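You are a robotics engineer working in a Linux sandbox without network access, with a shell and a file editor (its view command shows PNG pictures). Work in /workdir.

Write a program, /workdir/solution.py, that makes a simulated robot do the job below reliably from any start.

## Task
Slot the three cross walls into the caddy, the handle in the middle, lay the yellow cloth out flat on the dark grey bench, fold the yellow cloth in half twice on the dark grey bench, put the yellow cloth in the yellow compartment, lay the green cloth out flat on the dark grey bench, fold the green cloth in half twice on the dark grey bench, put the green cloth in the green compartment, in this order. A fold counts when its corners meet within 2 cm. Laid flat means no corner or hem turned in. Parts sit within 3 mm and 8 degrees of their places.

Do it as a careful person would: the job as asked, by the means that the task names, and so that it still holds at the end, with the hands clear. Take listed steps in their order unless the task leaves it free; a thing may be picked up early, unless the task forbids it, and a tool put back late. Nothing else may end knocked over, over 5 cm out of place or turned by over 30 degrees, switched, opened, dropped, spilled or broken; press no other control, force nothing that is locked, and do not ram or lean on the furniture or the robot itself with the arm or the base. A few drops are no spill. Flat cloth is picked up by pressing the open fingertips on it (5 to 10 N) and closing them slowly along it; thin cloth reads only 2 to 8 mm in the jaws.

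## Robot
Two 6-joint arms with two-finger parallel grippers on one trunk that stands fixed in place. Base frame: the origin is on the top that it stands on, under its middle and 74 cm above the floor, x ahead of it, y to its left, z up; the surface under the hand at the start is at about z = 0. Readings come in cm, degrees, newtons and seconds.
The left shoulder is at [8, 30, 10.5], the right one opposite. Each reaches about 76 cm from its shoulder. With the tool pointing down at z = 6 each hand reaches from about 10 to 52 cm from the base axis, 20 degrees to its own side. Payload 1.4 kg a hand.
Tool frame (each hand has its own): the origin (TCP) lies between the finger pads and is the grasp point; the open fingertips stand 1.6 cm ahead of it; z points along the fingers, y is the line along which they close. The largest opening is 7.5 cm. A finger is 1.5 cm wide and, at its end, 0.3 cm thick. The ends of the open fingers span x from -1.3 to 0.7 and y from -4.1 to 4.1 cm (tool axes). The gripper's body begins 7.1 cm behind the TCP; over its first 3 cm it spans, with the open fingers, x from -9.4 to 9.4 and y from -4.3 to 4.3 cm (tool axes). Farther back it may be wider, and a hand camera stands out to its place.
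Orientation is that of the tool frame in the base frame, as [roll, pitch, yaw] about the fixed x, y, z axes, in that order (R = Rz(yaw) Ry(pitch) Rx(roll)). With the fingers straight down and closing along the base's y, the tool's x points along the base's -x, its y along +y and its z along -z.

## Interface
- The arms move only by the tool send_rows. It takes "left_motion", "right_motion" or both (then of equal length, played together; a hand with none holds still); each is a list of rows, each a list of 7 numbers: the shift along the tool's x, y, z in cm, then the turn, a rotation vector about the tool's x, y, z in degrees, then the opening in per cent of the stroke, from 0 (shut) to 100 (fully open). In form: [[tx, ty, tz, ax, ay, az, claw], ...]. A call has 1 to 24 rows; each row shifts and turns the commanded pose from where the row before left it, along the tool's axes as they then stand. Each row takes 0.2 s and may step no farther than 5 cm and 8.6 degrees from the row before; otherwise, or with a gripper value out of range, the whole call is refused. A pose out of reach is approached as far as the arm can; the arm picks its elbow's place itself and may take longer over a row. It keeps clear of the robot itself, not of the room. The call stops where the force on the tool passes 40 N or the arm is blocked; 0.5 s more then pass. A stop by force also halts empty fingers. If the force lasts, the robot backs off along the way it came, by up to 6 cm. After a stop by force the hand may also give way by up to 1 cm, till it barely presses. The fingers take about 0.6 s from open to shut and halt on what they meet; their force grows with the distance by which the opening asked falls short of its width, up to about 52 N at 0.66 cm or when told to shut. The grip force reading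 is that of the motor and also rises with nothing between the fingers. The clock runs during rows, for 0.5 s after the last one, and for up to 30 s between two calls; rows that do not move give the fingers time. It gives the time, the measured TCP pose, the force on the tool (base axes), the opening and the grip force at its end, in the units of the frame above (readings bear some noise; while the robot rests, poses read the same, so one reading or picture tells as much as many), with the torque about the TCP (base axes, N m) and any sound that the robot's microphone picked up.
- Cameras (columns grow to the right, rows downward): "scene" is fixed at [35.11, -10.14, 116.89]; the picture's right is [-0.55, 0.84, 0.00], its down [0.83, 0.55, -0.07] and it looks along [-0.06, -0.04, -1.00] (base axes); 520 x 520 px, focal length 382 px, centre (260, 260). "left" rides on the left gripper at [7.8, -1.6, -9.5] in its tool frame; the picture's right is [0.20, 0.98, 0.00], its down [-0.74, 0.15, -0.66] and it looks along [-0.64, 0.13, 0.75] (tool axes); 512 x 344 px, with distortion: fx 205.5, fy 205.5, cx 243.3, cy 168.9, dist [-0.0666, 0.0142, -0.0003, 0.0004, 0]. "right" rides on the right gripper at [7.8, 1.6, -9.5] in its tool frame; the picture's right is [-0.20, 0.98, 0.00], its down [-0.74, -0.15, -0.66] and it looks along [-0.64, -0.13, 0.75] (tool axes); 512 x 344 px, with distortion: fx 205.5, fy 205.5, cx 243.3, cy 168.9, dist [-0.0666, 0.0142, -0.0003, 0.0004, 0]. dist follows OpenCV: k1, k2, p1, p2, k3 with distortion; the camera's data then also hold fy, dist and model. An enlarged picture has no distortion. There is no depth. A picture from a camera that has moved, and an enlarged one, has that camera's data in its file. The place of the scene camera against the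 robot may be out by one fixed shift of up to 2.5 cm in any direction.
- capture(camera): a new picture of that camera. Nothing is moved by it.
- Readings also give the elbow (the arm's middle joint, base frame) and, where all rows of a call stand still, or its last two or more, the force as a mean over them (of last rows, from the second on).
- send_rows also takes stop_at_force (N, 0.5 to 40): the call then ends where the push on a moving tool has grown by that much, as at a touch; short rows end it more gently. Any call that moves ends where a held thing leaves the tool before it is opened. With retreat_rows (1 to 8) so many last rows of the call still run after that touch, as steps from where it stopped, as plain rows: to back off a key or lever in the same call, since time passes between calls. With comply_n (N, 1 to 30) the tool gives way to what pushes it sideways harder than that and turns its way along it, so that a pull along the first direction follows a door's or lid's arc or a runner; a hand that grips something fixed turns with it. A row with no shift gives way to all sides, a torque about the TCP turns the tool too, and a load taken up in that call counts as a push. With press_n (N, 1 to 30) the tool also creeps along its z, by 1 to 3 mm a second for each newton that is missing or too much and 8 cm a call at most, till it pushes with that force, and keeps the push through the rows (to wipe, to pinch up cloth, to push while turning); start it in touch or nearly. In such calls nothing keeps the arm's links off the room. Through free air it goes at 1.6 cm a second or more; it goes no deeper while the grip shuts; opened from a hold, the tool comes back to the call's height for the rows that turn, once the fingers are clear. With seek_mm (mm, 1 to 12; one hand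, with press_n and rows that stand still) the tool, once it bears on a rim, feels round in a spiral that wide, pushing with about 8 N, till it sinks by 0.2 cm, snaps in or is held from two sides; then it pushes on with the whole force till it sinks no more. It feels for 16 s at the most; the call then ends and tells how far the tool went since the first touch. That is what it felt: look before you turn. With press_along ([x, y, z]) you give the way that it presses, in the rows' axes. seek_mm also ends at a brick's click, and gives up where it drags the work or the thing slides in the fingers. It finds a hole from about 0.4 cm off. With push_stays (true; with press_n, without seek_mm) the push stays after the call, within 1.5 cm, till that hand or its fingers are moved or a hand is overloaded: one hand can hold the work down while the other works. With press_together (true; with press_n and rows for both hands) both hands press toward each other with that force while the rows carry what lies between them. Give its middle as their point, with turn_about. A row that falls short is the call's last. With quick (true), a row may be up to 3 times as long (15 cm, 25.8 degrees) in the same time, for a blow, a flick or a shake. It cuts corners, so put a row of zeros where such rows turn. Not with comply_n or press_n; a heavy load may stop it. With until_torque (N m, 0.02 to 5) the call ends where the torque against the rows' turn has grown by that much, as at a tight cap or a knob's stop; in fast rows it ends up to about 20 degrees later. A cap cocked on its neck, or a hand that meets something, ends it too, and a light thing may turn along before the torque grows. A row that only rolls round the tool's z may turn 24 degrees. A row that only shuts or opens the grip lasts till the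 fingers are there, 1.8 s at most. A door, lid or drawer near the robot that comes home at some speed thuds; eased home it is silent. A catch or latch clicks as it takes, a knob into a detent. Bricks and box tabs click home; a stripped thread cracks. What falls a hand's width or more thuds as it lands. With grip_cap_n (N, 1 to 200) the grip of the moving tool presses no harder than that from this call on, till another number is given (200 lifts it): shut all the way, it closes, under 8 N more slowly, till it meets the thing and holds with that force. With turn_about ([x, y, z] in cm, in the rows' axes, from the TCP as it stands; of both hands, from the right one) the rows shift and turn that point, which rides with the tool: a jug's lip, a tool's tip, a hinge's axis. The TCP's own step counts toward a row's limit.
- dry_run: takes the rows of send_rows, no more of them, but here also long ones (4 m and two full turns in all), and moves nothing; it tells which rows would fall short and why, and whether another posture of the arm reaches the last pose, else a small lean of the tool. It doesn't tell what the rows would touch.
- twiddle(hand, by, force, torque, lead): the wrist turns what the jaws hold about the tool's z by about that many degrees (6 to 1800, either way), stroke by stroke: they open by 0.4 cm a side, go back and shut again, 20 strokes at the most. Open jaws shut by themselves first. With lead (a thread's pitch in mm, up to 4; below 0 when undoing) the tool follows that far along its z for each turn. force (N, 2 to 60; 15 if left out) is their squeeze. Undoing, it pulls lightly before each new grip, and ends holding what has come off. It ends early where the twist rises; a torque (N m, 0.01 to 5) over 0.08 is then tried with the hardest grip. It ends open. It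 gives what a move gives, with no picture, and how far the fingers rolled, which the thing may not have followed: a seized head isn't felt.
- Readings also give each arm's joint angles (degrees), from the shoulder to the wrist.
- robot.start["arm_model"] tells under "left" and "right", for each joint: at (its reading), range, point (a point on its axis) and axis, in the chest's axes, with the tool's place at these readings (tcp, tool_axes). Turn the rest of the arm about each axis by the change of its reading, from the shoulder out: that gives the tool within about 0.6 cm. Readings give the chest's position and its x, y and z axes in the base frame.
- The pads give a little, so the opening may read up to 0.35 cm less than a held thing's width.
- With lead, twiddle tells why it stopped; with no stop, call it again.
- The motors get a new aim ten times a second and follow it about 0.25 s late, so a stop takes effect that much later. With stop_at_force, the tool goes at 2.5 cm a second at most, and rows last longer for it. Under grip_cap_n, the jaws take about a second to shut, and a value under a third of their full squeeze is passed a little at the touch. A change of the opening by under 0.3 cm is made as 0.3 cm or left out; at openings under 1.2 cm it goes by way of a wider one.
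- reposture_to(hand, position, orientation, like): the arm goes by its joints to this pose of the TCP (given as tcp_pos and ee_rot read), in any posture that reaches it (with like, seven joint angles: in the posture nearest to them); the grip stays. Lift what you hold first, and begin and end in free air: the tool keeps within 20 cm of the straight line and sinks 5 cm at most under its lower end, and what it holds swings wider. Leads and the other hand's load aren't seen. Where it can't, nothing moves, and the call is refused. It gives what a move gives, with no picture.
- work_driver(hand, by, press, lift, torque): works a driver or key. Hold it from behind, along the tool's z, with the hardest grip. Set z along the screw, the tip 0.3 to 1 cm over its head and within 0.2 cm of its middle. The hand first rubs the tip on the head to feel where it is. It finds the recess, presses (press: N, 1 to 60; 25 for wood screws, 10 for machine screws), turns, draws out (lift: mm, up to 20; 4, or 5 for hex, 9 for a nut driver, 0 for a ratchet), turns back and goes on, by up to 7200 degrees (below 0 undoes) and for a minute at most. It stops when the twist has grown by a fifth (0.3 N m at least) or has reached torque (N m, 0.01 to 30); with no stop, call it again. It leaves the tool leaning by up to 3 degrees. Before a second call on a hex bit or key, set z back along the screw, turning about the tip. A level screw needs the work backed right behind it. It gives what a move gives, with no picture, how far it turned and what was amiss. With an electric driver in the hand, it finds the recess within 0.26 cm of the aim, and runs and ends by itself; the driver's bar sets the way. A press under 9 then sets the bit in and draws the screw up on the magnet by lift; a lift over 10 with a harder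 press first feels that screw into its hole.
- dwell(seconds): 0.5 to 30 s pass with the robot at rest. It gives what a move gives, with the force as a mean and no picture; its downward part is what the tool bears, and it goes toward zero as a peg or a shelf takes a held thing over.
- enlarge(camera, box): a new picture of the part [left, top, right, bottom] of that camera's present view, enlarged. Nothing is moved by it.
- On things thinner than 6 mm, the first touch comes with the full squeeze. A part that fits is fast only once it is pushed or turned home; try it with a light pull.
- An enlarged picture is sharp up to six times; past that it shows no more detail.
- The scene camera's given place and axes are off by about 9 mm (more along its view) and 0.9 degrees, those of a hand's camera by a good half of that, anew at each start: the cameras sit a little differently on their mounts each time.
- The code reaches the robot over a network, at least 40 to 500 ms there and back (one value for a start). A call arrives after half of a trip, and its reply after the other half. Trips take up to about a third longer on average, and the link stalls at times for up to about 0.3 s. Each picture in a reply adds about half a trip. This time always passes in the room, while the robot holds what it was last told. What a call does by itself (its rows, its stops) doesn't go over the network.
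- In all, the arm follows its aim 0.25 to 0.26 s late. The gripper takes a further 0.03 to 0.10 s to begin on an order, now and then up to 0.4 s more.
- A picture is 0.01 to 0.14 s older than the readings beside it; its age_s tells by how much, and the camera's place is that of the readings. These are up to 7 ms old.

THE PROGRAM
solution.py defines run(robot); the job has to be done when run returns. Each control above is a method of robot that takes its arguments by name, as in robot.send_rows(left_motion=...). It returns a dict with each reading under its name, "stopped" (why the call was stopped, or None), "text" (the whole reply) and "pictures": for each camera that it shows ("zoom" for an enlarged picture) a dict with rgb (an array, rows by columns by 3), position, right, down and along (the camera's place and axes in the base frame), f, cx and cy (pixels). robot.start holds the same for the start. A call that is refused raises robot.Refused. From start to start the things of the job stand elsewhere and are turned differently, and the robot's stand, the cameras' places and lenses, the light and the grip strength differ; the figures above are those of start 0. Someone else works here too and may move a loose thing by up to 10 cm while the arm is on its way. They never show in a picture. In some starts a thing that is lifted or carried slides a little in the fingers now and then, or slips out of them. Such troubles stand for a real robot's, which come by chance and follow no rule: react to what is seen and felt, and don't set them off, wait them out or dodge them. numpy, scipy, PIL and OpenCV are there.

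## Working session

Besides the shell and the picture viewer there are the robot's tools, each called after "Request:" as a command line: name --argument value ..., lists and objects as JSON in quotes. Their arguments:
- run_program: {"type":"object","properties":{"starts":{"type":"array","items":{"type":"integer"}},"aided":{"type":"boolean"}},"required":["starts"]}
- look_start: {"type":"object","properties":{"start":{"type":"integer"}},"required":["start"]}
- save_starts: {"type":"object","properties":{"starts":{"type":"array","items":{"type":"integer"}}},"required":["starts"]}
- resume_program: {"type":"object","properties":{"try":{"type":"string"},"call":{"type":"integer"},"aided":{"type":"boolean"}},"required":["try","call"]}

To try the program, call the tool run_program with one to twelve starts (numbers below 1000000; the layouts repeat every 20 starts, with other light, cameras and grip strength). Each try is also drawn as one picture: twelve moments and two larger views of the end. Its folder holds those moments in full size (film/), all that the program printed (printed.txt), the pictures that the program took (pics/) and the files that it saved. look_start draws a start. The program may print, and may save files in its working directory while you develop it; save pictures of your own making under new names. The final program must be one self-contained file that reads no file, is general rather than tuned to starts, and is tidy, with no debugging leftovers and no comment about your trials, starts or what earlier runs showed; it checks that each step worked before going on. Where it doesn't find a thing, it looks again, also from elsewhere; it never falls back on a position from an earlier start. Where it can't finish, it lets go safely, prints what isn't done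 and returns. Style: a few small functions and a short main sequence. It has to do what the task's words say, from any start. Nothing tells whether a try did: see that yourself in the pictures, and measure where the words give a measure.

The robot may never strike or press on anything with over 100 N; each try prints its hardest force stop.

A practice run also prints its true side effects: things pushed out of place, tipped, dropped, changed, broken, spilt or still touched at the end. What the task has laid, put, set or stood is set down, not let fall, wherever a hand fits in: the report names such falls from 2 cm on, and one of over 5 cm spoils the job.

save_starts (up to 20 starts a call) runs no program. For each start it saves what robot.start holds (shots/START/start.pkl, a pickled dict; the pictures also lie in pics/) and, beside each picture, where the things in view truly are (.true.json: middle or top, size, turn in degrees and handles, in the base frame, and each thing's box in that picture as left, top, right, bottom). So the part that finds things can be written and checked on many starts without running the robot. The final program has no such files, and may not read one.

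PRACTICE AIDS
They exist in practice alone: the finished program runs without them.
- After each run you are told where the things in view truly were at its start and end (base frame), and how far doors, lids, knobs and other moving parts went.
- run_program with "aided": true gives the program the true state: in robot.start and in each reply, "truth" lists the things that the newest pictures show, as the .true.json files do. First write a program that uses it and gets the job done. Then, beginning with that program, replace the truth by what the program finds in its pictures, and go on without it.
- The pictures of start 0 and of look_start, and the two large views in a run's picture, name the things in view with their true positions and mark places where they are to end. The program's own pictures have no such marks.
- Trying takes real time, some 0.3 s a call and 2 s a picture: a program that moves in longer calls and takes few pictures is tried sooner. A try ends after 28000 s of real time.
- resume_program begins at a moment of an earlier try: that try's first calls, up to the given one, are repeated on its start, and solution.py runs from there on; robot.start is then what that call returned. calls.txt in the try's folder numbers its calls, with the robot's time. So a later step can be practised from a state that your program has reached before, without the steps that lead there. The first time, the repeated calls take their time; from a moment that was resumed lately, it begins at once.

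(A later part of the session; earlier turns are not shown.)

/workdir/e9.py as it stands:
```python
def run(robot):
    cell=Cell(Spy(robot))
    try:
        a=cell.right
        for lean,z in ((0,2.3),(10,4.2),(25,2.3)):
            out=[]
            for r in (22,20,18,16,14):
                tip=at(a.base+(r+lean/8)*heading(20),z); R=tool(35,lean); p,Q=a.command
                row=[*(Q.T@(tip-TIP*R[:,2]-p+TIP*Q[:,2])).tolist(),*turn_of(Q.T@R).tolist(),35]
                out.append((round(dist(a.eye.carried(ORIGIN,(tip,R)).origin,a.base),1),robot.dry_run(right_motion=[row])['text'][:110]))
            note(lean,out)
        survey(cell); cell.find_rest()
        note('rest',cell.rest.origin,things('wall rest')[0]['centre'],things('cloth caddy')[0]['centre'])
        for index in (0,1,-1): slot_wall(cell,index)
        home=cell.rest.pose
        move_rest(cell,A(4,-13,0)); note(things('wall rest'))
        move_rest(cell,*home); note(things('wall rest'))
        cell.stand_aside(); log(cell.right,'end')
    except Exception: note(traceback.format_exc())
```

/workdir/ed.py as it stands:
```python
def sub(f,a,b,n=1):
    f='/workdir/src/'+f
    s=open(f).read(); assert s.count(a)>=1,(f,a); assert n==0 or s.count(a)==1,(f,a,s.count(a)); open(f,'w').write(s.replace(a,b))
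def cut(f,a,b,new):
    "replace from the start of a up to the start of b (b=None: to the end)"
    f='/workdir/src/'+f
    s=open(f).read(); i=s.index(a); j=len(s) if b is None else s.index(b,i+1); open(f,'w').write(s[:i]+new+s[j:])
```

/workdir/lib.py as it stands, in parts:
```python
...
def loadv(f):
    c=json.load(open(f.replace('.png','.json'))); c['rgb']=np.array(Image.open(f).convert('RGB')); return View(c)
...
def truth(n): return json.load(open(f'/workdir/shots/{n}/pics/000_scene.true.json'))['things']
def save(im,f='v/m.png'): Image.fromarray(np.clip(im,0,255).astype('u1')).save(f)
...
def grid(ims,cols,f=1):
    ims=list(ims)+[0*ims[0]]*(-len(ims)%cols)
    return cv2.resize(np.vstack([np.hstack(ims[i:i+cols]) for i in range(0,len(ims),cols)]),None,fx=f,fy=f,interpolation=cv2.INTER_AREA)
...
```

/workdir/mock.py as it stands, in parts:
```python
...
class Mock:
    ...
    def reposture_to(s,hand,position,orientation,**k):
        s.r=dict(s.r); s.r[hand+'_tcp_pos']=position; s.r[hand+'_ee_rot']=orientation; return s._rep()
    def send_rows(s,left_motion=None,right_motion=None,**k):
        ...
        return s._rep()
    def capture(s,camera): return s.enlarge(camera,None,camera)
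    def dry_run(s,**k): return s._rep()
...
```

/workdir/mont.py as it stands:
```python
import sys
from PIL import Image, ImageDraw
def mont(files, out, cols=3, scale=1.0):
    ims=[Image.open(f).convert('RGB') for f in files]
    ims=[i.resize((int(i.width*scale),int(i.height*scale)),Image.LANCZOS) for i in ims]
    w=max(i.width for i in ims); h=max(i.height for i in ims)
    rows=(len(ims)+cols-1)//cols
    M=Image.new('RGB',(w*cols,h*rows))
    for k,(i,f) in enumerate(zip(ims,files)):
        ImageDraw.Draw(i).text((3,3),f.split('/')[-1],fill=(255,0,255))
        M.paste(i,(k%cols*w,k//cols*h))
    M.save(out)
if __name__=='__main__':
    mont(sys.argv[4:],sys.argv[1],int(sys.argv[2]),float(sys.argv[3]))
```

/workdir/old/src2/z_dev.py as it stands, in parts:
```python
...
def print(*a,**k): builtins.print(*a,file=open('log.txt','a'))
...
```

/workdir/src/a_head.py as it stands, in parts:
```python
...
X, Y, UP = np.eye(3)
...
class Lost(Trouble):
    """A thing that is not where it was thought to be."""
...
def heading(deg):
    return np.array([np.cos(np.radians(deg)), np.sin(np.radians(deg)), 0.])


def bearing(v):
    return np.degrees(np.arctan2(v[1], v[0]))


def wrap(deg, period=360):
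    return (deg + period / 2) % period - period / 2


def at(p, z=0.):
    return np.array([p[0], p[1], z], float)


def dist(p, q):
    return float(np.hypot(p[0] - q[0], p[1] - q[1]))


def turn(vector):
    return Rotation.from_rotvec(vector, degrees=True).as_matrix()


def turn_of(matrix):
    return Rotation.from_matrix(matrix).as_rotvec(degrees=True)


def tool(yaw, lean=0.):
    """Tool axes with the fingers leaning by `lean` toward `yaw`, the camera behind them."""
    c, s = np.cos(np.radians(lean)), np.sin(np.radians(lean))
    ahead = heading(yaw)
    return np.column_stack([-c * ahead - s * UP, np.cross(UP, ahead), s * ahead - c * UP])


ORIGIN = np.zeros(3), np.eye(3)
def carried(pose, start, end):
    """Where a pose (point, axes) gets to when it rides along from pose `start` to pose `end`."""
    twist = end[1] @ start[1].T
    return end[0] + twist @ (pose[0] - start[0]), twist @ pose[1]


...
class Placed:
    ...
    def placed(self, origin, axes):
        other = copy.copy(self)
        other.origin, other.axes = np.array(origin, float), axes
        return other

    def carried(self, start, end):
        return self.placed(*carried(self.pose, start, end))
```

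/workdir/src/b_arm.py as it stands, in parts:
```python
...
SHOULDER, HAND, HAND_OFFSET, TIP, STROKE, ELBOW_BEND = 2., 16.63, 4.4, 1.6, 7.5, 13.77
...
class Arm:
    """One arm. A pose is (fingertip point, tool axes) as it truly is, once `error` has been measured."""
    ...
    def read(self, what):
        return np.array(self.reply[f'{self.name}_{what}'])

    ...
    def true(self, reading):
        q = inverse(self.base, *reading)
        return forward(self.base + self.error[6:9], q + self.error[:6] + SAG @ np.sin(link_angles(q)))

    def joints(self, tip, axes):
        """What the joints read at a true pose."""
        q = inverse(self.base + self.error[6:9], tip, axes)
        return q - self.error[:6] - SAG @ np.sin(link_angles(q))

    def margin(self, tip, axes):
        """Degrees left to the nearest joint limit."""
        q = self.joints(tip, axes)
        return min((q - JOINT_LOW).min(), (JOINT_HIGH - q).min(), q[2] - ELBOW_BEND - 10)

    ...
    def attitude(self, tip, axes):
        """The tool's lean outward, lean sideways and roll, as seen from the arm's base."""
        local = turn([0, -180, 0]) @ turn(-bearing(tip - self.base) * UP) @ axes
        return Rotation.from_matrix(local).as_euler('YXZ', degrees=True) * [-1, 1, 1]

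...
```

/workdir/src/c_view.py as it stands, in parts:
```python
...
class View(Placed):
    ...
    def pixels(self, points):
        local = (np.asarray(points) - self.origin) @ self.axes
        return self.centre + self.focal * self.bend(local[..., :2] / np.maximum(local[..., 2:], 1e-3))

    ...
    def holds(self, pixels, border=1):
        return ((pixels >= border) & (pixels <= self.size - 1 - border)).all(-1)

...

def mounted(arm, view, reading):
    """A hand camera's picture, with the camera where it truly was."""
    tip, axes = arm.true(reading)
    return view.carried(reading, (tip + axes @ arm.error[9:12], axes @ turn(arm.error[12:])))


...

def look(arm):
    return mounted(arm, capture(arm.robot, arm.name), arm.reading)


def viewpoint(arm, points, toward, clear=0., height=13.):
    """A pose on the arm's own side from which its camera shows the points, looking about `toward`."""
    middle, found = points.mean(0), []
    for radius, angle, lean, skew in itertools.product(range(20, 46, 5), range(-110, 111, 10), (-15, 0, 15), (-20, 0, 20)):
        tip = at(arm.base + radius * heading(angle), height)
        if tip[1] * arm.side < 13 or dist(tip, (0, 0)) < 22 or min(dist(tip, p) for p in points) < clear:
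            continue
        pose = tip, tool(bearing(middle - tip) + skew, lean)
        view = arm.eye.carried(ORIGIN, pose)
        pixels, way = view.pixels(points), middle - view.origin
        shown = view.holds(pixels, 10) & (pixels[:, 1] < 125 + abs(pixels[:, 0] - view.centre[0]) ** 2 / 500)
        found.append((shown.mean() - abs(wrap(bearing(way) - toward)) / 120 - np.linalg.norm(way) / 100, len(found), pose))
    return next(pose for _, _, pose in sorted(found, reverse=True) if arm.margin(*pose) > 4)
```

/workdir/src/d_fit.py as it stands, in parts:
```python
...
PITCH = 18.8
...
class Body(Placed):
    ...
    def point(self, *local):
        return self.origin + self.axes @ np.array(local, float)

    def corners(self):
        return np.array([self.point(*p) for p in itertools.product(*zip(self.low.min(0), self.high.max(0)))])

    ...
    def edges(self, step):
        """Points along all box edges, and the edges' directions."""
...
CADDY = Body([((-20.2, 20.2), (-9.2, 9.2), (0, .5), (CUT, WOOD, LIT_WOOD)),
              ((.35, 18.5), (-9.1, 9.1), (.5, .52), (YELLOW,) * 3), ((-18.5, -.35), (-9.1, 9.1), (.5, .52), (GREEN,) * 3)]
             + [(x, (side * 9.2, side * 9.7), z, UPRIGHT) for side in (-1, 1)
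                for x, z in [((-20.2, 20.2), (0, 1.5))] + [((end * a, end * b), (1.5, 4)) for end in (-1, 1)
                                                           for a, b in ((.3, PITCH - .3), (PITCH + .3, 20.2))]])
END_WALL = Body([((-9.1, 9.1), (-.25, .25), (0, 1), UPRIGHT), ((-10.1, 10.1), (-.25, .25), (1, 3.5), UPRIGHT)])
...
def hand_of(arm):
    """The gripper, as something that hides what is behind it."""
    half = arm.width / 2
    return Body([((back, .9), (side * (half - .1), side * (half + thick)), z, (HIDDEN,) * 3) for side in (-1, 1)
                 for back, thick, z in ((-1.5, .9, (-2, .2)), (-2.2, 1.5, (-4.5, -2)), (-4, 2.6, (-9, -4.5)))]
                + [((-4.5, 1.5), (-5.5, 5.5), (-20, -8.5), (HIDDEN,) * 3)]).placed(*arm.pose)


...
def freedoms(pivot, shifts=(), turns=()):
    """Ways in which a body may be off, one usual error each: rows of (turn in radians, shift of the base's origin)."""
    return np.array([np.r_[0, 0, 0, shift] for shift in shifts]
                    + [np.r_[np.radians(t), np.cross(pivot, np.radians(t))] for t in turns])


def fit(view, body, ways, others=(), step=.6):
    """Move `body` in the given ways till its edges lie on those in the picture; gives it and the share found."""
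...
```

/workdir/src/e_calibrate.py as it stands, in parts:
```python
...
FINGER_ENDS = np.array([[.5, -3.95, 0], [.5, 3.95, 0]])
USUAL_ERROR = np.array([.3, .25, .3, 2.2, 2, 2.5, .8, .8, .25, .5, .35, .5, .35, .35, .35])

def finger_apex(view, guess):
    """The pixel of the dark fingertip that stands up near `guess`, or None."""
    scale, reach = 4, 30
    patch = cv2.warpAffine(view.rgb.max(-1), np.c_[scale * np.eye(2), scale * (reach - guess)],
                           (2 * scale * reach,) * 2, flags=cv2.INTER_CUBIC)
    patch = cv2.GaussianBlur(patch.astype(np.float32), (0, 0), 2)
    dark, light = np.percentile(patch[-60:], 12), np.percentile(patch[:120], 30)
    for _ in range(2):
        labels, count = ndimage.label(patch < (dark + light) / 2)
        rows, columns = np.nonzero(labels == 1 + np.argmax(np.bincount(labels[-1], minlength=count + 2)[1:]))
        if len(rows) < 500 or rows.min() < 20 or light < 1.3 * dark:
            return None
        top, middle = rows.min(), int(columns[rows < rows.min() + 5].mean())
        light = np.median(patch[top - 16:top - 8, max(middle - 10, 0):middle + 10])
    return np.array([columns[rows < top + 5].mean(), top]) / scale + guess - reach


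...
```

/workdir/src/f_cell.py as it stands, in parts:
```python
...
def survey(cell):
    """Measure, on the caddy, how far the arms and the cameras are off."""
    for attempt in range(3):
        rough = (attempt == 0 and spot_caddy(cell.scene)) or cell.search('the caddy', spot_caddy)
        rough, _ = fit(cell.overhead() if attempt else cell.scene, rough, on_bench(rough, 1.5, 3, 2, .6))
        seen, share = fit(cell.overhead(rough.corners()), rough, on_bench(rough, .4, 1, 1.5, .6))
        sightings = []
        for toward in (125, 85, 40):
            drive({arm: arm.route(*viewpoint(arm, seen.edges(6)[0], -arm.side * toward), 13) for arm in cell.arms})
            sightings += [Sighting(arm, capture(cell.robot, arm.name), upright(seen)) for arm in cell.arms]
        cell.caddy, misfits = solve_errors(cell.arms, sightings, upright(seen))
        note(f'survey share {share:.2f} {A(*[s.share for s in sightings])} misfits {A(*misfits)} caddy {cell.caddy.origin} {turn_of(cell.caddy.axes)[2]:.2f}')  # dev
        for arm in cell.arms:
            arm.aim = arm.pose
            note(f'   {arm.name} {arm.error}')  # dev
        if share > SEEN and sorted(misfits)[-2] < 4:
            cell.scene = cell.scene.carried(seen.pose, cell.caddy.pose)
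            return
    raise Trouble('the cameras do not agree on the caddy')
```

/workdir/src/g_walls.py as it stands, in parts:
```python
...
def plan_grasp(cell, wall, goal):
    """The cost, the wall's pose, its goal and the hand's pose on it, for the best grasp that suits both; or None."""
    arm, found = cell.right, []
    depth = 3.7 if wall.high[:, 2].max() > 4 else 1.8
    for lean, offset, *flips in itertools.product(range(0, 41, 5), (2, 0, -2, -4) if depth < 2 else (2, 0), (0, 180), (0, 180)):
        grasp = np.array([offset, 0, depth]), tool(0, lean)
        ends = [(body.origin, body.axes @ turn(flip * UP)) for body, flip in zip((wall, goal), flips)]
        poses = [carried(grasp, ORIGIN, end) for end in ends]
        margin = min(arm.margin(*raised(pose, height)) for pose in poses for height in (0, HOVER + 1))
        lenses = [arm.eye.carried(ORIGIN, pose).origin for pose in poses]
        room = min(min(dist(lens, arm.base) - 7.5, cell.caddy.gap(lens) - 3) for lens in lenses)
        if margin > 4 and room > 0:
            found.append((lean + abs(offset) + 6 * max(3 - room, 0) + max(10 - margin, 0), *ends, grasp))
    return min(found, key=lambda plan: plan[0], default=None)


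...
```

```bash
cd /workdir; cut -c1-900 runs/014_start0/log.txt | head -4;  for s in 0 2 4 8; do echo "--- $s"; tail -n +4 runs/014_start$s/log.txt | grep -v "^  File\|^    [a-z~^]\|^      *[~^]\|Traceback" | cut -c1-220; done
```

```text
0 [(14.1, 'every row is in reach'), (12.1, 'every row is in reach'), (10.1, 'every row is in reach'), (8.1, 'every row is in reach'), (6.1, "right hand would fall short: row 1 (row 1: the arm would meet the robot's body; short by 2.2 cm and 3.0 degree")]
10 [(13.6, 'every row is in reach'), (11.6, 'every row is in reach'), (9.6, 'every row is in reach'), (7.7, 'every row is in reach'), (5.7, "right hand would fall short: row 1 (row 1: the arm would meet the robot's body; short by 2.0 cm and 3.0 degree")]
25 [(13.5, 'every row is in reach'), (11.5, 'every row is in reach'), (9.5, 'every row is in reach'), (7.6, "right hand would fall short: row 1 (row 1: the arm would meet the robot's body; short by 2.3 cm and 5.0 degree"), (5.6, "right hand would fall short: row 1 (row 1: the arm would meet the robot's body; short by 3.9 cm and 8.0 degree")]
survey share 0.49 [0.55 0.52 0.56 0.52 0.49 0.55] misfits [0.83 3.22 1.13 1.03 1.88 6.92] caddy [31.85  5.79  0.  ] 2.57
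--- 0
survey share 0.49 [0.55 0.52 0.56 0.52 0.49 0.55] misfits [0.83 3.22 1.13 1.03 1.88 6.92] caddy [31.85  5.79  0.  ] 2.57
   left [ 0.2   0.05  0.03  0.69  0.71 -2.43  0.67  0.24 -0.02 -0.55  0.25  0.56 -0.14 -0.04 -0.01]
   right [-0.1  -0.14 -0.13  0.15  1.08 -4.49 -0.71 -0.25  0.24 -0.06 -1.9  -0.4  -0.69 -0.19  1.02]
rest [ 29.92 -15.12   0.  ] [28.1, -15.3, 0.8] [31.0, 5.5, 2.0]
== slot 0 place 0 grasp [0.  0.  3.7] lean 10
   locate share 0.34 moved [-0.39 -3.22 -0.17] [ 0.16  0.03 -0.27]
  before grip r t=40.6 c=20 real=53 tip=[ 29.36 -18.22   4.36] d=[-0.18  0.13  0.33] dR=[0.3 0.3 0. ] F=[ 0.1 -0.2  9.5] w=2.65
  gripped r t=41.8 c=21 real=55 tip=[ 29.57 -18.16   3.84] d=[ 0.03  0.2  -0.19] dR=[0.2 0.1 0.2] F=[-0.2  0.1  3.8] w=0.42
   locate share 0.51 moved [0.64 0.62 0.06] [ 0.31  0.26 -0.05]
   locate share 0.48 moved [-0.25 -0.3  -0.32] [ 0.07 -0.27 -0.17]
   wall share 0.01 moved [-0.02 -0.01  0.24] [-0.    0.39  0.01]
<run_path>.Lost: the wall is not to be seen

--- 2
survey share 0.56 [0.62 0.52 0.61 0.52 0.58 0.5 ] misfits [1.02 3.3  0.2  0.82 1.65 2.88] caddy [26.87  5.82  0.  ] 1.71
   left [ 0.11  0.03 -0.03 -0.25  1.27  1.64  0.39  0.03  0.06  0.29  0.16 -0.02 -0.15  0.11 -0.23]
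   right [-0.07 -0.18 -0.35  1.37 -1.77 -5.21 -0.39 -0.04  0.61 -1.19 -1.26  1.47 -0.64  0.34  1.09]
rest [ 32.72 -22.95   0.  ] [31.1, -23.4, 0.8] [26.0, 5.5, 2.0]
== slot 0 place 0 grasp [0.  0.  3.7] lean 5
   locate share 0.21 moved [-0.43 -0.13 -0.37] [ 0.04 -0.03 -0.2 ]
  before grip r t=38.3 c=20 real=49 tip=[ 32.   -23.01   4.62] d=[-0.29  0.07  0.79] dR=[0.3 0.3 0.2] F=[ 1.  -1.5 16.2] w=2.6
  gripped r t=39.5 c=21 real=50 tip=[ 32.02 -23.09   3.69] d=[-0.27 -0.01 -0.14] dR=[-0.3  0.5  0.1] F=[-1.1 -0.1  0.5] w=0.0
                WALL_OPENING, (.25, .7))
<run_path>.Lost: the fingers missed

--- 4
survey share 0.50 [0.65 0.58 0.6  0.6  0.63 0.59] misfits [1.02 0.73 1.1  0.54 0.63 0.38] caddy [26.74  5.33  0.  ] 0.06
   left [ 0.05 -0.    0.    0.12 -0.02  0.68  0.69 -0.02 -0.   -0.63  0.31  0.85 -0.18 -0.04  0.14]
   right [ 0.05 -0.07 -0.09 -2.76 -2.18  1.25 -0.71 -0.02  0.06  0.28 -0.53  0.09  0.07  0.04 -0.16]
rest [ 23.68 -24.09   0.  ] [23.1, -24.0, 0.8] [26.0, 5.5, 2.0]
== slot 0 place 0 grasp [2.  0.  3.7] lean 10
   locate share 0.60 moved [ 0.13 -0.03 -0.07] [0.12 0.12 0.24]
  before grip r t=41.0 c=20 real=52 tip=[ 25.69 -22.9    4.01] d=[ 0.29  0.01 -0.12] dR=[ 0.1 -0.4  0.1] F=[2.5 0.4 0.6] w=2.65
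  gripped r t=42.5 c=21 real=53 tip=[ 25.68 -22.86   4.07] d=[ 0.28  0.06 -0.06] dR=[ 0.  -0.7  0.3] F=[ 2.7 -0.6  0.8] w=0.41
   locate share 0.64 moved [0.12 0.1  0.15] [ 0.2  -0.02 -0.35]
   locate share 0.55 moved [-0.38  0.05 -0.36] [0.18 0.21 0.07]
   wall share 0.00 moved [0. 0. 0.] [0. 0. 0.]
<run_path>.Lost: the wall is not to be seen

--- 8
survey share 0.51 [0.54 0.5  0.49 0.5  0.48 0.47] misfits [0.48 2.8  0.15 0.94 0.79 1.95] caddy [25.49  5.32  0.  ] 2.37
   left [ 0.13  0.18  0.21  4.15  2.   -2.71  0.85 -0.24 -0.19 -0.74  0.26  1.33 -0.01  0.01 -0.19]
   right [-0.02  0.1   0.26  1.17 -0.12  1.02 -0.84  0.22 -0.35 -0.06 -1.94 -0.37 -0.95  0.06  1.1 ]
rest [ 21.77 -15.37   0.  ] [21.5, -15.0, 0.8] [26.0, 5.5, 2.0]
== slot 0 place 0 grasp [0.  0.  3.7] lean 5
   locate share 0.35 moved [-0.73 -0.88 -0.05] [ 0.05  0.07 -0.06]
  before grip r t=42.8 c=20 real=51 tip=[ 20.65 -16.49   3.25] d=[-0.39 -0.24 -0.9 ] dR=[-0.7  1.  -0.1] F=[-0.6  0.7  1.5] w=2.64
  gripped r t=44.1 c=21 real=54 tip=[ 20.73 -16.61   3.27] d=[-0.3  -0.36 -0.88] dR=[-1.   0.8 -0.1] F=[-1.1  0.4 -0.6] w=0.42
   locate share 0.53 moved [0.96 0.84 0.2 ] [ 0.39  0.54 -0.26]
   locate share 0.48 moved [-0.54 -0.41 -0.45] [ 0.41 -0.33 -0.49]
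   wall share 0.00 moved [0. 0. 0.] [0. 0. 0.]
<run_path>.Lost: the wall is not to be seen
```

```bash
cd /workdir; ls runs/014_start4/ runs/014_start0/pics | head -60 | tr '\n' ' '; python3 mont.py v/m.png 3 1 runs/014_start4/k*.jpg $(ls runs/014_start0/pics/*_right.png | sed -n 2,4p) runs/014_start0/k001*.jpg runs/014_start0/k004*.jpg
```

```text
runs/014_start0/pics: 000_left.json 000_left.png 000_right.json 000_right.png 000_scene.json 000_scene.png 018_zoom.json 018_zoom.png 021_left.json 021_left.png 022_right.json 022_right.png 024_left.json 024_left.png 026_right.json 026_right.png 028_left.json 028_left.png 029_right.json 029_right.png 033_scene.json 033_scene.png 037_right.json 037_right.png 048_right.json 048_right.png 049_left.json 049_left.png  runs/014_start4/: calls.txt film film.png k001_17.jpg k002_25.jpg k003_26.jpg k004_26.jpg log.txt pics printed.txt solution.py 
```

View /workdir/v/m.png

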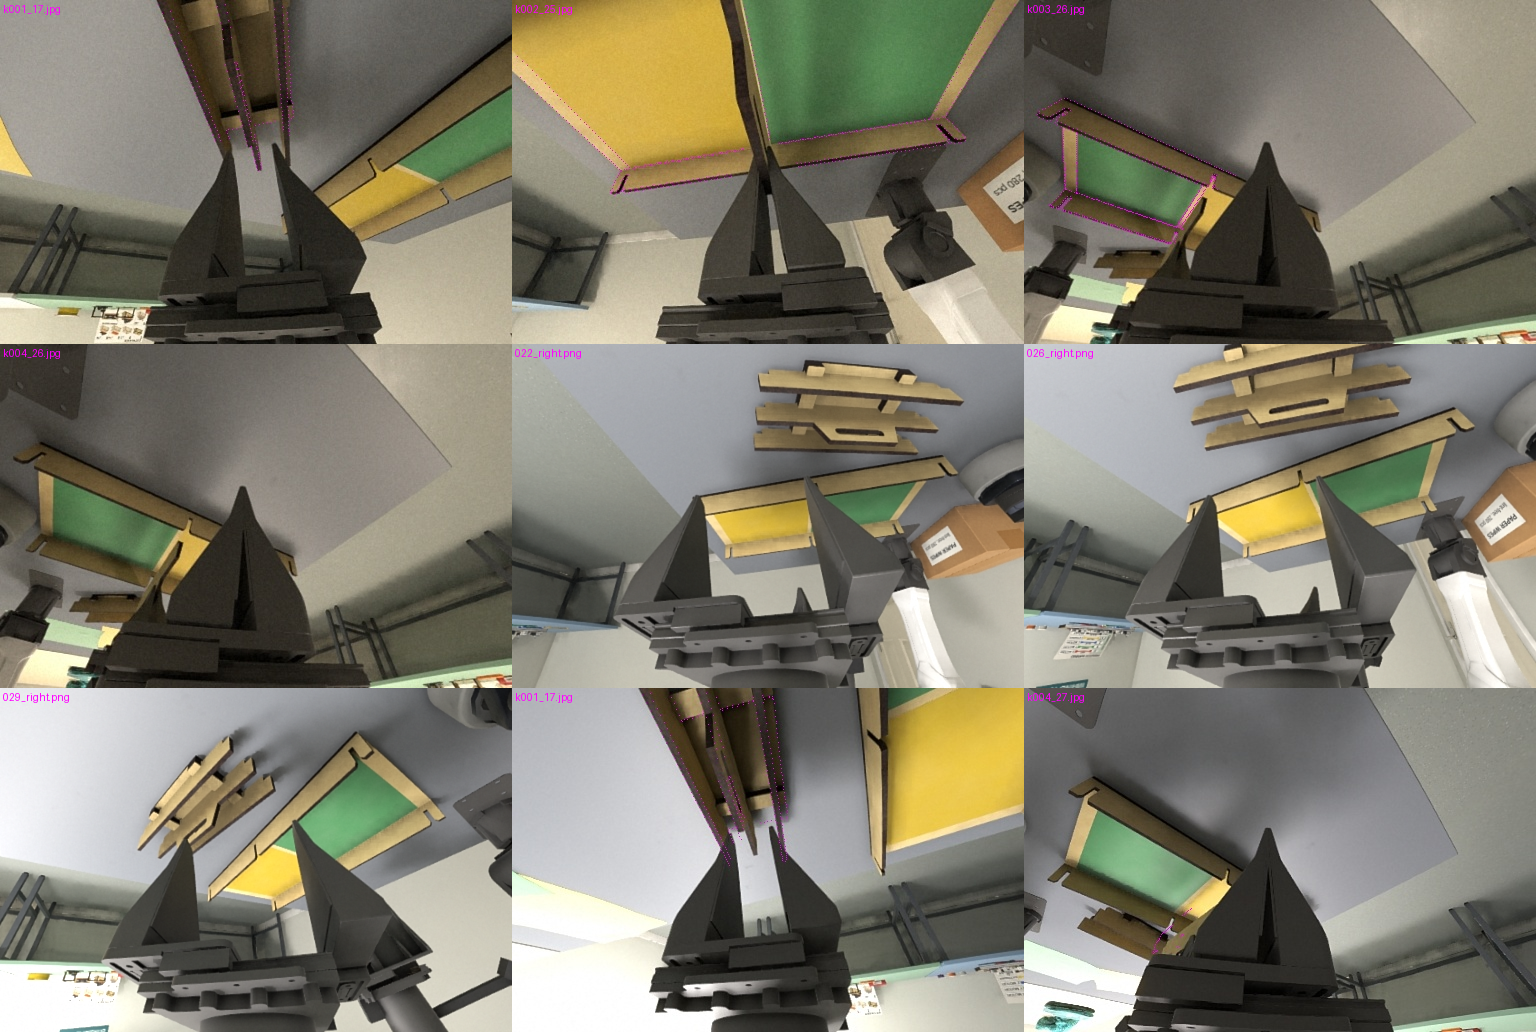

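```bash
cd /workdir; cat > t11.py <<'E'
from lib import *
import mock
ims=[]
for n in (0,2,8,13,1,5):
    rb=mock.Mock(n); R=Arm(rb,'right'); R.eye=loadv(f'runs/014_start{n}/pics/000_right.png').carried(R.reading,ORIGIN)
    g=R.eye.pixels(FINGER_ENDS); print(n,g.ravel())
    for f in sorted(glob.glob(f'runs/014_start{n}/pics/*_right.png'))[:4]:
        v=loadv(f); t=[finger_apex(v,x) for x in g]; print('   ',t)
        for x,tt in zip(g,t):
            x0,y0=x.round().astype(int)-30; im=cv2.resize(v.rgb[y0:y0+60,x0:x0+60],None,fx=3,fy=3,interpolation=cv2.INTER_CUBIC)
            if tt is not None: cv2.circle(im,tuple(int(a) for a in (tt-[x0,y0]+.5)*3),2,(255,0,255),-1)
            ims.append(im)
save(grid(ims,8))
E
python3 t11.py
```

```text
0 [183.26 152.88 302.94 132.31]
    [array([184.85, 150.88]), array([294.46, 131.56])]
    [array([210.74, 146.63]), None]
    [array([211.71, 141.13]), array([331.46, 120.56])]
    [array([206.17, 130.63]), None]
2 [184.36 152.8  303.7  132.41]
    [array([180.07, 151.3 ]), array([300.24, 130.91])]
    [array([212.23, 142.55]), array([302.17, 130.66])]
    [array([191.84, 151.3 ]), array([332.34, 121.16])]
    [array([180.06, 151.3 ]), array([332.72, 117.41])]
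8 [184.08 153.92 303.22 133.31]
    [array([186.29, 153.67]), array([306.69, 131.06])]
    [array([212.56, 146.67]), None]
    [array([186.22, 153.42]), array([332.07, 113.56])]
    [None, array([332.37, 110.31])]
13 [183.74 153.2  303.28 132.57]
    [array([181.69, 149.7 ]), array([300.57, 129.07])]
    [array([181.7, 149.7]), None]
    [array([212.48, 139.95]), array([331.78, 118.57])]
    [array([181.91, 149.95]), array([300.46, 129.07])]
1 [183.15 153.18 302.48 132.57]
    [array([188.43, 153.18]), array([315.27, 132.07])]
    [array([211.12, 151.93]), None]
    [array([211.95, 148.18]), array([331.23, 122.07])]
    [array([188.42, 153.18]), array([315.31, 132.07])]
5 [183.98 153.52 303.75 132.77]
    [array([182.13, 160.02]), array([296.96, 140.77])]
    [array([182.09, 160.02]), None]
    [array([212.64, 158.27]), None]
    [array([181.41, 159.77]), array([332.7 , 125.02])]
```

View /workdir/v/m.png

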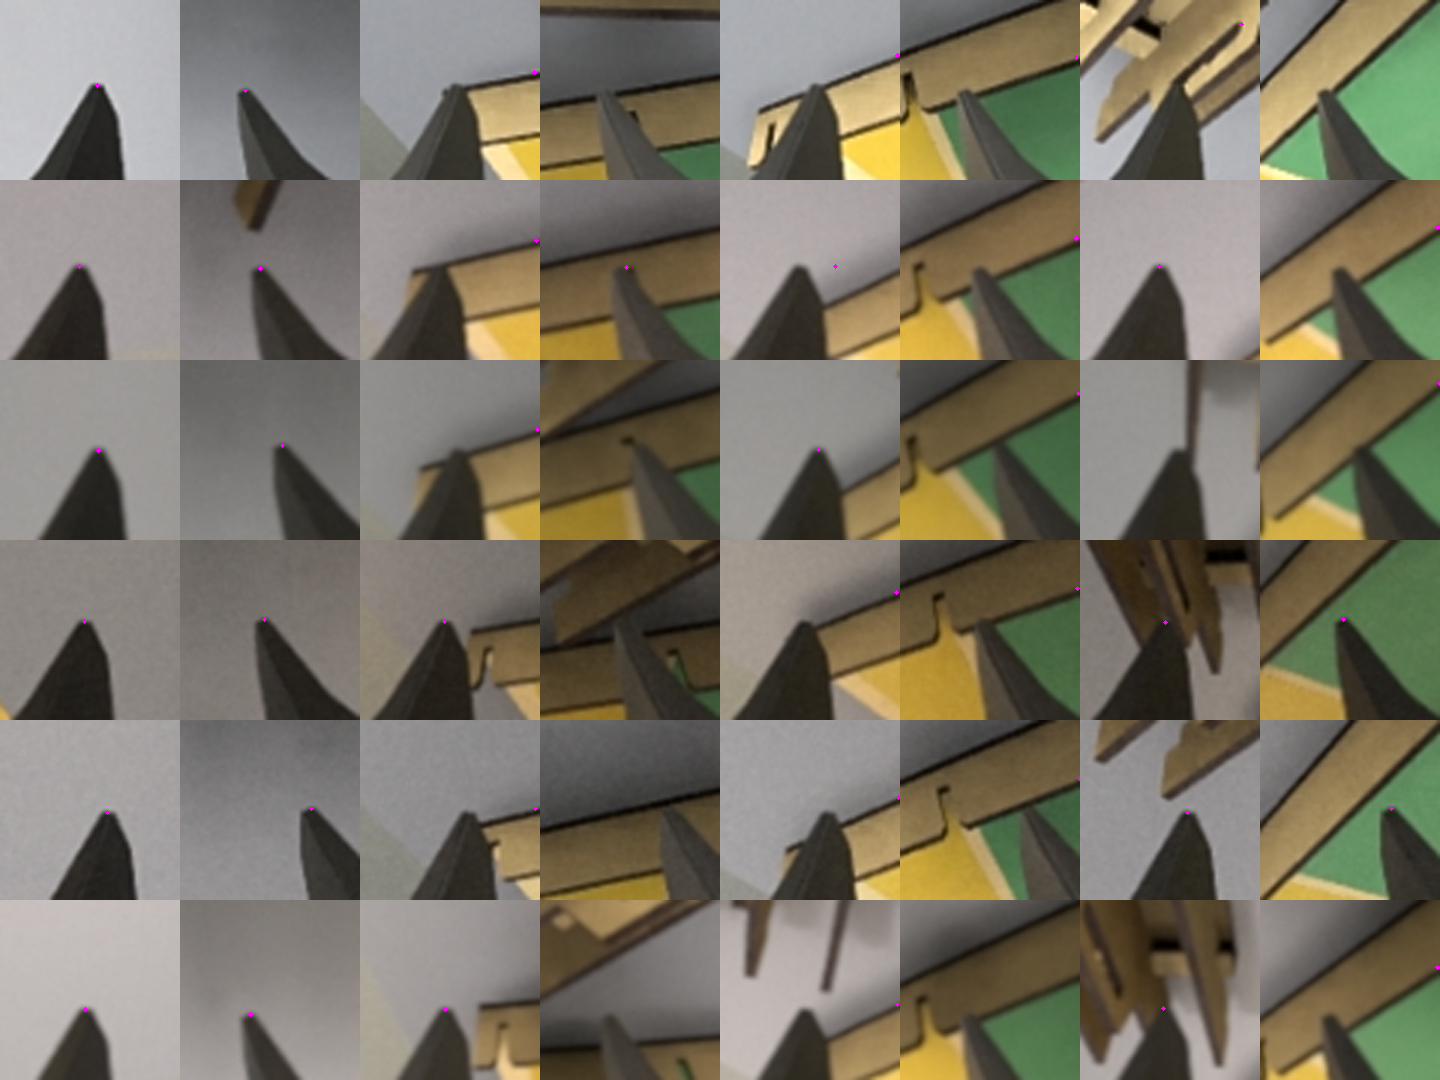

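```bash
cd /workdir; python3 - <<'E'
from ed import *
cut('e_calibrate.py','def finger_apex(',None,'''def finger_apex(image, guess):
    """The pixel of the dark fingertip that stands up near `guess` in a grey picture, or None."""
    scale, reach = 4, 30
    patch = cv2.warpAffine(image, np.c_[scale * np.eye(2), scale * (reach - guess)], (2 * scale * reach,) * 2, flags=cv2.INTER_CUBIC)
    patch = cv2.GaussianBlur(patch, (0, 0), 2)
    dark, light = np.percentile(patch[-60:], 12), np.percentile(patch[:120], 30)
    for _ in range(2):
        labels, count = ndimage.label(patch < (dark + light) / 2)
        rows, columns = np.nonzero(labels == 1 + np.argmax(np.bincount(labels[-1], minlength=count + 2)[1:]))
        if len(rows) < 500 or rows.min() < 20 or light < 1.2 * dark:
            return None
        top, middle = rows.min(), int(columns[rows < rows.min() + 5].mean())
        light = np.median(patch[top - 16:top - 8, max(middle - 10, 0):middle + 10])
    apex = np.array([columns[rows < top + 5].mean(), top]) / scale + guess - reach
    return apex if dist(apex, guess) < 24 else None


def fingertips(arm, views):
    """The pixels of the open fingertips; blending the pictures evens out what lies behind them."""
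    greys = np.float32([view.rgb.max(-1) for view in (arm.eye, *views)])
    found = [[apex for image in (greys.max(0), greys.mean(0), greys[0]) if (apex := finger_apex(image, guess)) is not None]
             for guess in arm.eye.pixels(FINGER_ENDS)]
    if not all(found):
        raise Lost(f'the {arm.name} camera does not show the fingertips')
    return np.array([np.median(apexes, axis=0) for apexes in found])


class Sighting:
    """Where one hand picture shows the caddy."""

    def __init__(self, arm, view, caddy):
        self.arm, self.view, view = arm, view, mounted(arm, view)
        body, self.share = fit(view, caddy, freedoms(view.origin, 1.8 * np.eye(3), 3 * np.eye(3)), [hand_of(arm)])
        self.seen = carried(body.pose, view.pose, ORIGIN)

    def misfit(self, caddy):
        """How far the picture is from what the arm's errors and the caddy's place predict, in usual errors."""
        pose = self.arm.true(reading_of(self.arm, self.view))
        tip, axes = carried(pose, carried(self.seen, ORIGIN, mounted(self.arm, self.view).pose), caddy.pose)
        return np.r_[(tip - pose[0]) / .15, turn_of(axes @ pose[1].T) / .3] * (self.share > .25)


def solve_errors(arms, sightings, caddy):
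    """Set the arms' errors to those that explain the sightings best; gives the caddy and each sighting's misfit."""
    tips = {arm: fingertips(arm, [s.view for s in sightings if s.arm is arm]) for arm in arms}

    def apply(x):
        for arm, error in zip(arms, x[3:].reshape(len(arms), -1)):
            arm.error = error * USUAL_ERROR
        return caddy.placed(caddy.origin + at(x), turn(x[2] * UP) @ caddy.axes)

    def misfits(x):
        body = apply(x)
        off = np.concatenate([s.misfit(body) for s in sightings]
                             + [np.ravel(true_eye(arm).pixels(FINGER_ENDS) - tips[arm]) / .4 for arm in arms])
        return np.r_[off / (1 + (off / 2) ** 2) ** .25, x[:3] / 5, x[3:]]

    caddy = apply(optimize.least_squares(misfits, np.zeros(3 + 15 * len(arms)), ftol=1e-4).x)
    return caddy, [abs(s.misfit(caddy)).max() if s.share > .25 else np.inf for s in sightings]
''')
cut('c_view.py','def mounted(','def capture(','''def true_eye(arm):
    """The hand's camera as it truly sits on the tool."""
    return arm.eye.carried(ORIGIN, (arm.error[9:12], turn(arm.error[12:])))


def reading_of(arm, view):
    """What the arm read when its camera took this picture."""
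    return carried(ORIGIN, arm.eye.pose, view.pose)


def mounted(arm, view):
    """A hand camera's picture, with the camera where it truly was."""
    return view.placed(*true_eye(arm).carried(ORIGIN, arm.true(reading_of(arm, view))).pose)


''')
cut('c_view.py','def look(',None,'''def look(arm):
    return mounted(arm, capture(arm.robot, arm.name))


def viewpoint(arm, points, toward, clear=0.):
    """A pose on the arm's own side from which its camera shows the points above the fingers, looking about `toward`."""
    middle, found = points.mean(0), []
    for radius, angle, height in itertools.product(range(20, 51, 5), range(-110, 111, 10), (12, 18)):
        tip = at(arm.base + radius * heading(angle), height)
        if tip[1] * arm.side < 13 or dist(tip, (0, 0)) < 22 or min(dist(tip, p) for p in points) < clear:
            continue
        for lean, skew in itertools.product((0, 15, 30, 45), (-25, 0, 25)):
            pose = tip, tool(bearing(middle - tip) + skew, lean)
            view = arm.eye.carried(ORIGIN, pose)
            pixels, way = view.pixels(points), middle - view.origin
            shown = view.holds(pixels, 10) & (pixels[:, 1] < 125 + (pixels[:, 0] - view.centre[0]) ** 2 / 500)
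            if dist(view.origin, arm.base) > 13:
                found.append((shown.mean() - abs(wrap(bearing(way) - toward)) / 120 - np.linalg.norm(way) / 100 - lean / 400,
                              len(found), pose))
    return next(pose for _, _, pose in sorted(found, reverse=True) if arm.margin(*pose) > 6)
''')
sub('g_walls.py',"dist(lens, arm.base) - 7.5,","dist(lens, arm.base) - 8,")
sub('f_cell.py',"        for toward in (125, 85, 40):","        for toward in (120, 80, 40):")
s=open('/workdir/e9.py').read(); i=s.index("        a=cell.right"); j=s.index("        survey(cell)"); open('/workdir/e9.py','w').write(s[:i]+s[j:])
E
cat > t11.py <<'E'
from lib import *
import mock,time
for n in (0,2,8,13,1,5,4,12):
    rb=mock.Mock(n); arms=[Arm(rb,'left'),Arm(rb,'right')]; S=[]
    cad=CADDY.placed(at([t for t in truth(n) if t['name']=='cloth caddy'][0]['centre']),np.eye(3))
    for R in arms:
        R.eye=loadv(f'runs/014_start{n}/pics/000_{R.name}.png').carried(R.reading,ORIGIN)
        for f in sorted(glob.glob(f'runs/014_start{n}/pics/*_{R.name}.png'))[1:4]:
            v=loadv(f); p,a=reading_of(R,v); R.reply={**R.reply,R.name+'_tcp_pos':p-TIP*a[:,2],R.name+'_ee_rot':Rotation.from_matrix(a).as_euler('xyz',degrees=True)}
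            S.append(Sighting(R,v,cad))
    t=time.time(); c,m=solve_errors(arms,S,cad); print(n,c.origin-cad.origin,turn_of(c.axes)[2].round(2),np.array(m),time.time()-t)
    for a in arms: print('    ',a.error)
    if n in (0,2):
        pts=cad.edges(6)[0]
        for a in arms:
            for tw in (40,80,120):
                t=time.time(); p=viewpoint(a,pts,-a.side*tw); print('   ',a.name,tw,p[0],a.attitude(*p),a.joints(*p),round(time.time()-t,1))
        for i in (-1,0,1):
            g=END_WALL.placed(cad.point(i*PITCH,0,.5),turn(90*UP)); P=np.r_[g.corners(),g.corners()+4.6*UP,[g.origin]]
            p=viewpoint(arms[0],P,-135 if g.origin[0]<30 else -45,13); v=arms[0].eye.carried(ORIGIN,p); print('   slot',i,p[0],arms[0].attitude(*p),v.origin,v.pixels(P).min(0),v.pixels(P).max(0))
E
python3 t11.py
```

```text
0 [-0.08  0.2   0.  ] 0.8 [0.95 1.16 0.84 1.21 0.52 0.66] 0.7989933490753174
     [ 0.07  0.03  0.03  0.83  0.71 -0.84  0.03  0.27 -0.01 -0.65  0.24  0.59 -0.01 -0.05  0.02]
     [-0.07 -0.06  0.   -0.02  1.17 -1.72 -0.03 -0.28 -0.    0.45  0.29 -0.94 -0.08 -0.17 -0.01]
    left 40 [23.32 20.   12.  ] [28.51 36.42 47.54] [ -1.8  -24.67 126.27  72.78 -45.53  84.29] 0.7
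    left 80 [27.65 17.5  12.  ] [19.38 41.45 62.01] [ -7.74  -7.79 114.22  74.3  -45.69  93.29] 0.7
    left 120 [38.89 18.03 12.  ] [12.49 43.59 72.18] [ -4.34  16.    88.56  77.31 -45.64  94.98] 0.7
    right 40 [ 25.15 -13.93  18.  ] [ 27.76 -36.96 -48.81] [ 18.03 -13.76 105.67  78.43  43.01 -74.67] 0.6
    right 80 [ 25.15 -13.93  18.  ] [ 27.76 -36.96 -48.81] [ 18.03 -13.76 105.67  78.43  43.01 -74.67] 0.6
    right 120 [ 43.59 -16.32  12.  ] [ 14.53 -43.07 -69.22] [  6.33  25.34  75.89  77.37  43.81 -86.47] 0.6
   slot -1 [27.65 17.5  12.  ] [ 1.64 29.96 86.73] [31.81 29.27 17.73] [111.77  74.06] [209.35 185.73]
   slot 0 [26. 30. 18.] [18.97 23.69 49.45] [17.29 38.95 23.73] [145.19  81.07] [211.55 154.65]
   slot 1 [35.54 24.79 18.  ] [43.47 12.99 13.34] [22.94 29.74 20.33] [131.18  54.34] [236.33 106.34]
2 [-0.04  0.06  0.  ] 0.11 [0.91 0.26 0.77 1.19 0.52 0.89] 0.7752339839935303
     [-0.03 -0.01 -0.04  0.06  1.09  3.01 -0.19 -0.24  0.05  0.35  0.17 -0.03 -0.12  0.12 -0.13]
     [-0.    0.    0.08  1.09 -1.55 -2.44  0.2   0.24 -0.08 -0.2   0.21  0.06  0.09  0.25 -0.11]
    left 40 [21.32 17.14 12.  ] [30.98 34.44 43.29] [-10.04 -26.53 127.6   71.89 -45.67  77.2 ] 0.6
    left 80 [21.32 17.14 12.  ] [30.98 34.44 43.29] [-10.04 -26.53 127.6   71.89 -45.67  77.2 ] 0.6
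    left 120 [34.19 19.74 12.  ] [14.59 43.06 69.13] [ -0.51   5.59 101.37  77.26 -45.92  93.16] 0.7
    right 40 [ 25.15 -13.93  12.  ] [ 34.04 -31.42 -37.65] [ 18.11 -22.73 125.84  56.13  43.   -59.56] 0.6
    right 80 [ 25.15 -13.93  12.  ] [ 34.04 -31.42 -37.65] [ 18.11 -22.73 125.84  56.13  43.   -59.56] 0.6
    right 120 [ 38.89 -18.03  12.  ] [ 15.67 -42.74 -67.55] [  3.39  13.51  91.54  73.94  46.55 -88.03] 0.6
   slot -1 [21.32 17.14 12.  ] [ 8.23 28.95 73.36] [25.2  28.9  17.78] [113.34  66.16] [210.41 184.32]
   slot 0 [31. 30. 12.] [13.11 43.45 71.29] [26.37 42.63 14.4 ] [164.12  66.1 ] [181.26 146.59]
   slot 1 [29.49 21.45 18.  ] [41.91 18.18 19.17] [19.12 30.   20.4 ] [195.07  57.98] [291.11 120.88]
8 [-1.23  0.33  0.  ] 1.03 [0.4  0.14 0.37 0.81 0.48 0.66] 1.0853846073150635
     [ 0.04  0.13  0.22  4.34  2.04 -1.45  0.38  0.12 -0.22 -0.62  0.25  1.28  0.11 -0.02 -0.22]
     [ 0.01  0.02  0.09  1.41  0.06  3.   -0.34 -0.13 -0.1  -0.11 -0.22  0.07 -0.47  0.11  0.43]
13 [0.79 0.03 0.  ] 0.27 [0.61 0.35 0.66 0.76 0.39 0.45] 0.751145601272583
     [ 0.03 -0.02 -0.06 -0.98  1.86 -1.42  0.12 -0.21  0.07 -0.33 -0.16 -0.21  0.39  0.16 -0.18]
     [-0.02 -0.07 -0.09 -1.9  -1.47 -0.8  -0.14  0.21  0.08 -0.16  0.12 -0.2   0.19 -0.04 -0.  ]
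1 [-0.04  0.46  0.  ] 1.36 [0.87 1.09 0.59 0.99 0.45 1.06] 0.8646655082702637
     [-0.03 -0.02  0.01  0.82  1.57  2.56 -0.1   0.06  0.01  0.54 -0.11 -0.24 -0.18  0.03  0.16]
     [ 0.01 -0.05  0.04 -0.59  0.55  2.85  0.1  -0.08 -0.08 -0.29 -0.62  0.57  0.08 -0.07 -0.04]
5 [ 0.05 -0.28  0.  ] 0.38 [0.6  0.41 1.1  1.46 0.64 1.14] 0.8632063865661621
     [ 0.04 -0.04 -0.06 -1.81  0.59  0.22 -0.7  -0.14  0.04 -0.7   0.56  0.32 -0.22 -0.21 -0.05]
     [-0.14  0.01  0.13  1.88 -1.96 -2.04  0.69  0.14 -0.13  0.58  0.41 -0.11  0.15  0.05 -0.03]
4 [ 0.68 -0.15  0.  ] 0.21 [1.06 1.08 0.66 0.63 0.5  0.38] 0.754521369934082
     [ 0.04 -0.    0.01  0.1  -0.01  0.55  0.72 -0.01 -0.02 -0.63  0.2   0.82 -0.2  -0.04  0.12]
     [ 0.06 -0.08 -0.09 -2.75 -2.19  0.98 -0.73  0.01  0.06  0.3  -0.53  0.1   0.02  0.04 -0.02]
12 [-0.33  0.08  0.  ] 1.15 [0.73 1.09 1.54 0.76 0.45 0.39] 0.8406131267547607
     [ 0.06  0.09  0.07  2.97  1.5   0.68  0.67  0.16 -0.04  0.27  0.09 -0.52  0.03  0.11  0.1 ]
     [ 0.03 -0.06 -0.02 -1.32  0.15  0.13 -0.66 -0.16 -0.01 -0.67  0.33  0.28 -0.05 -0.01 -0.02]
```

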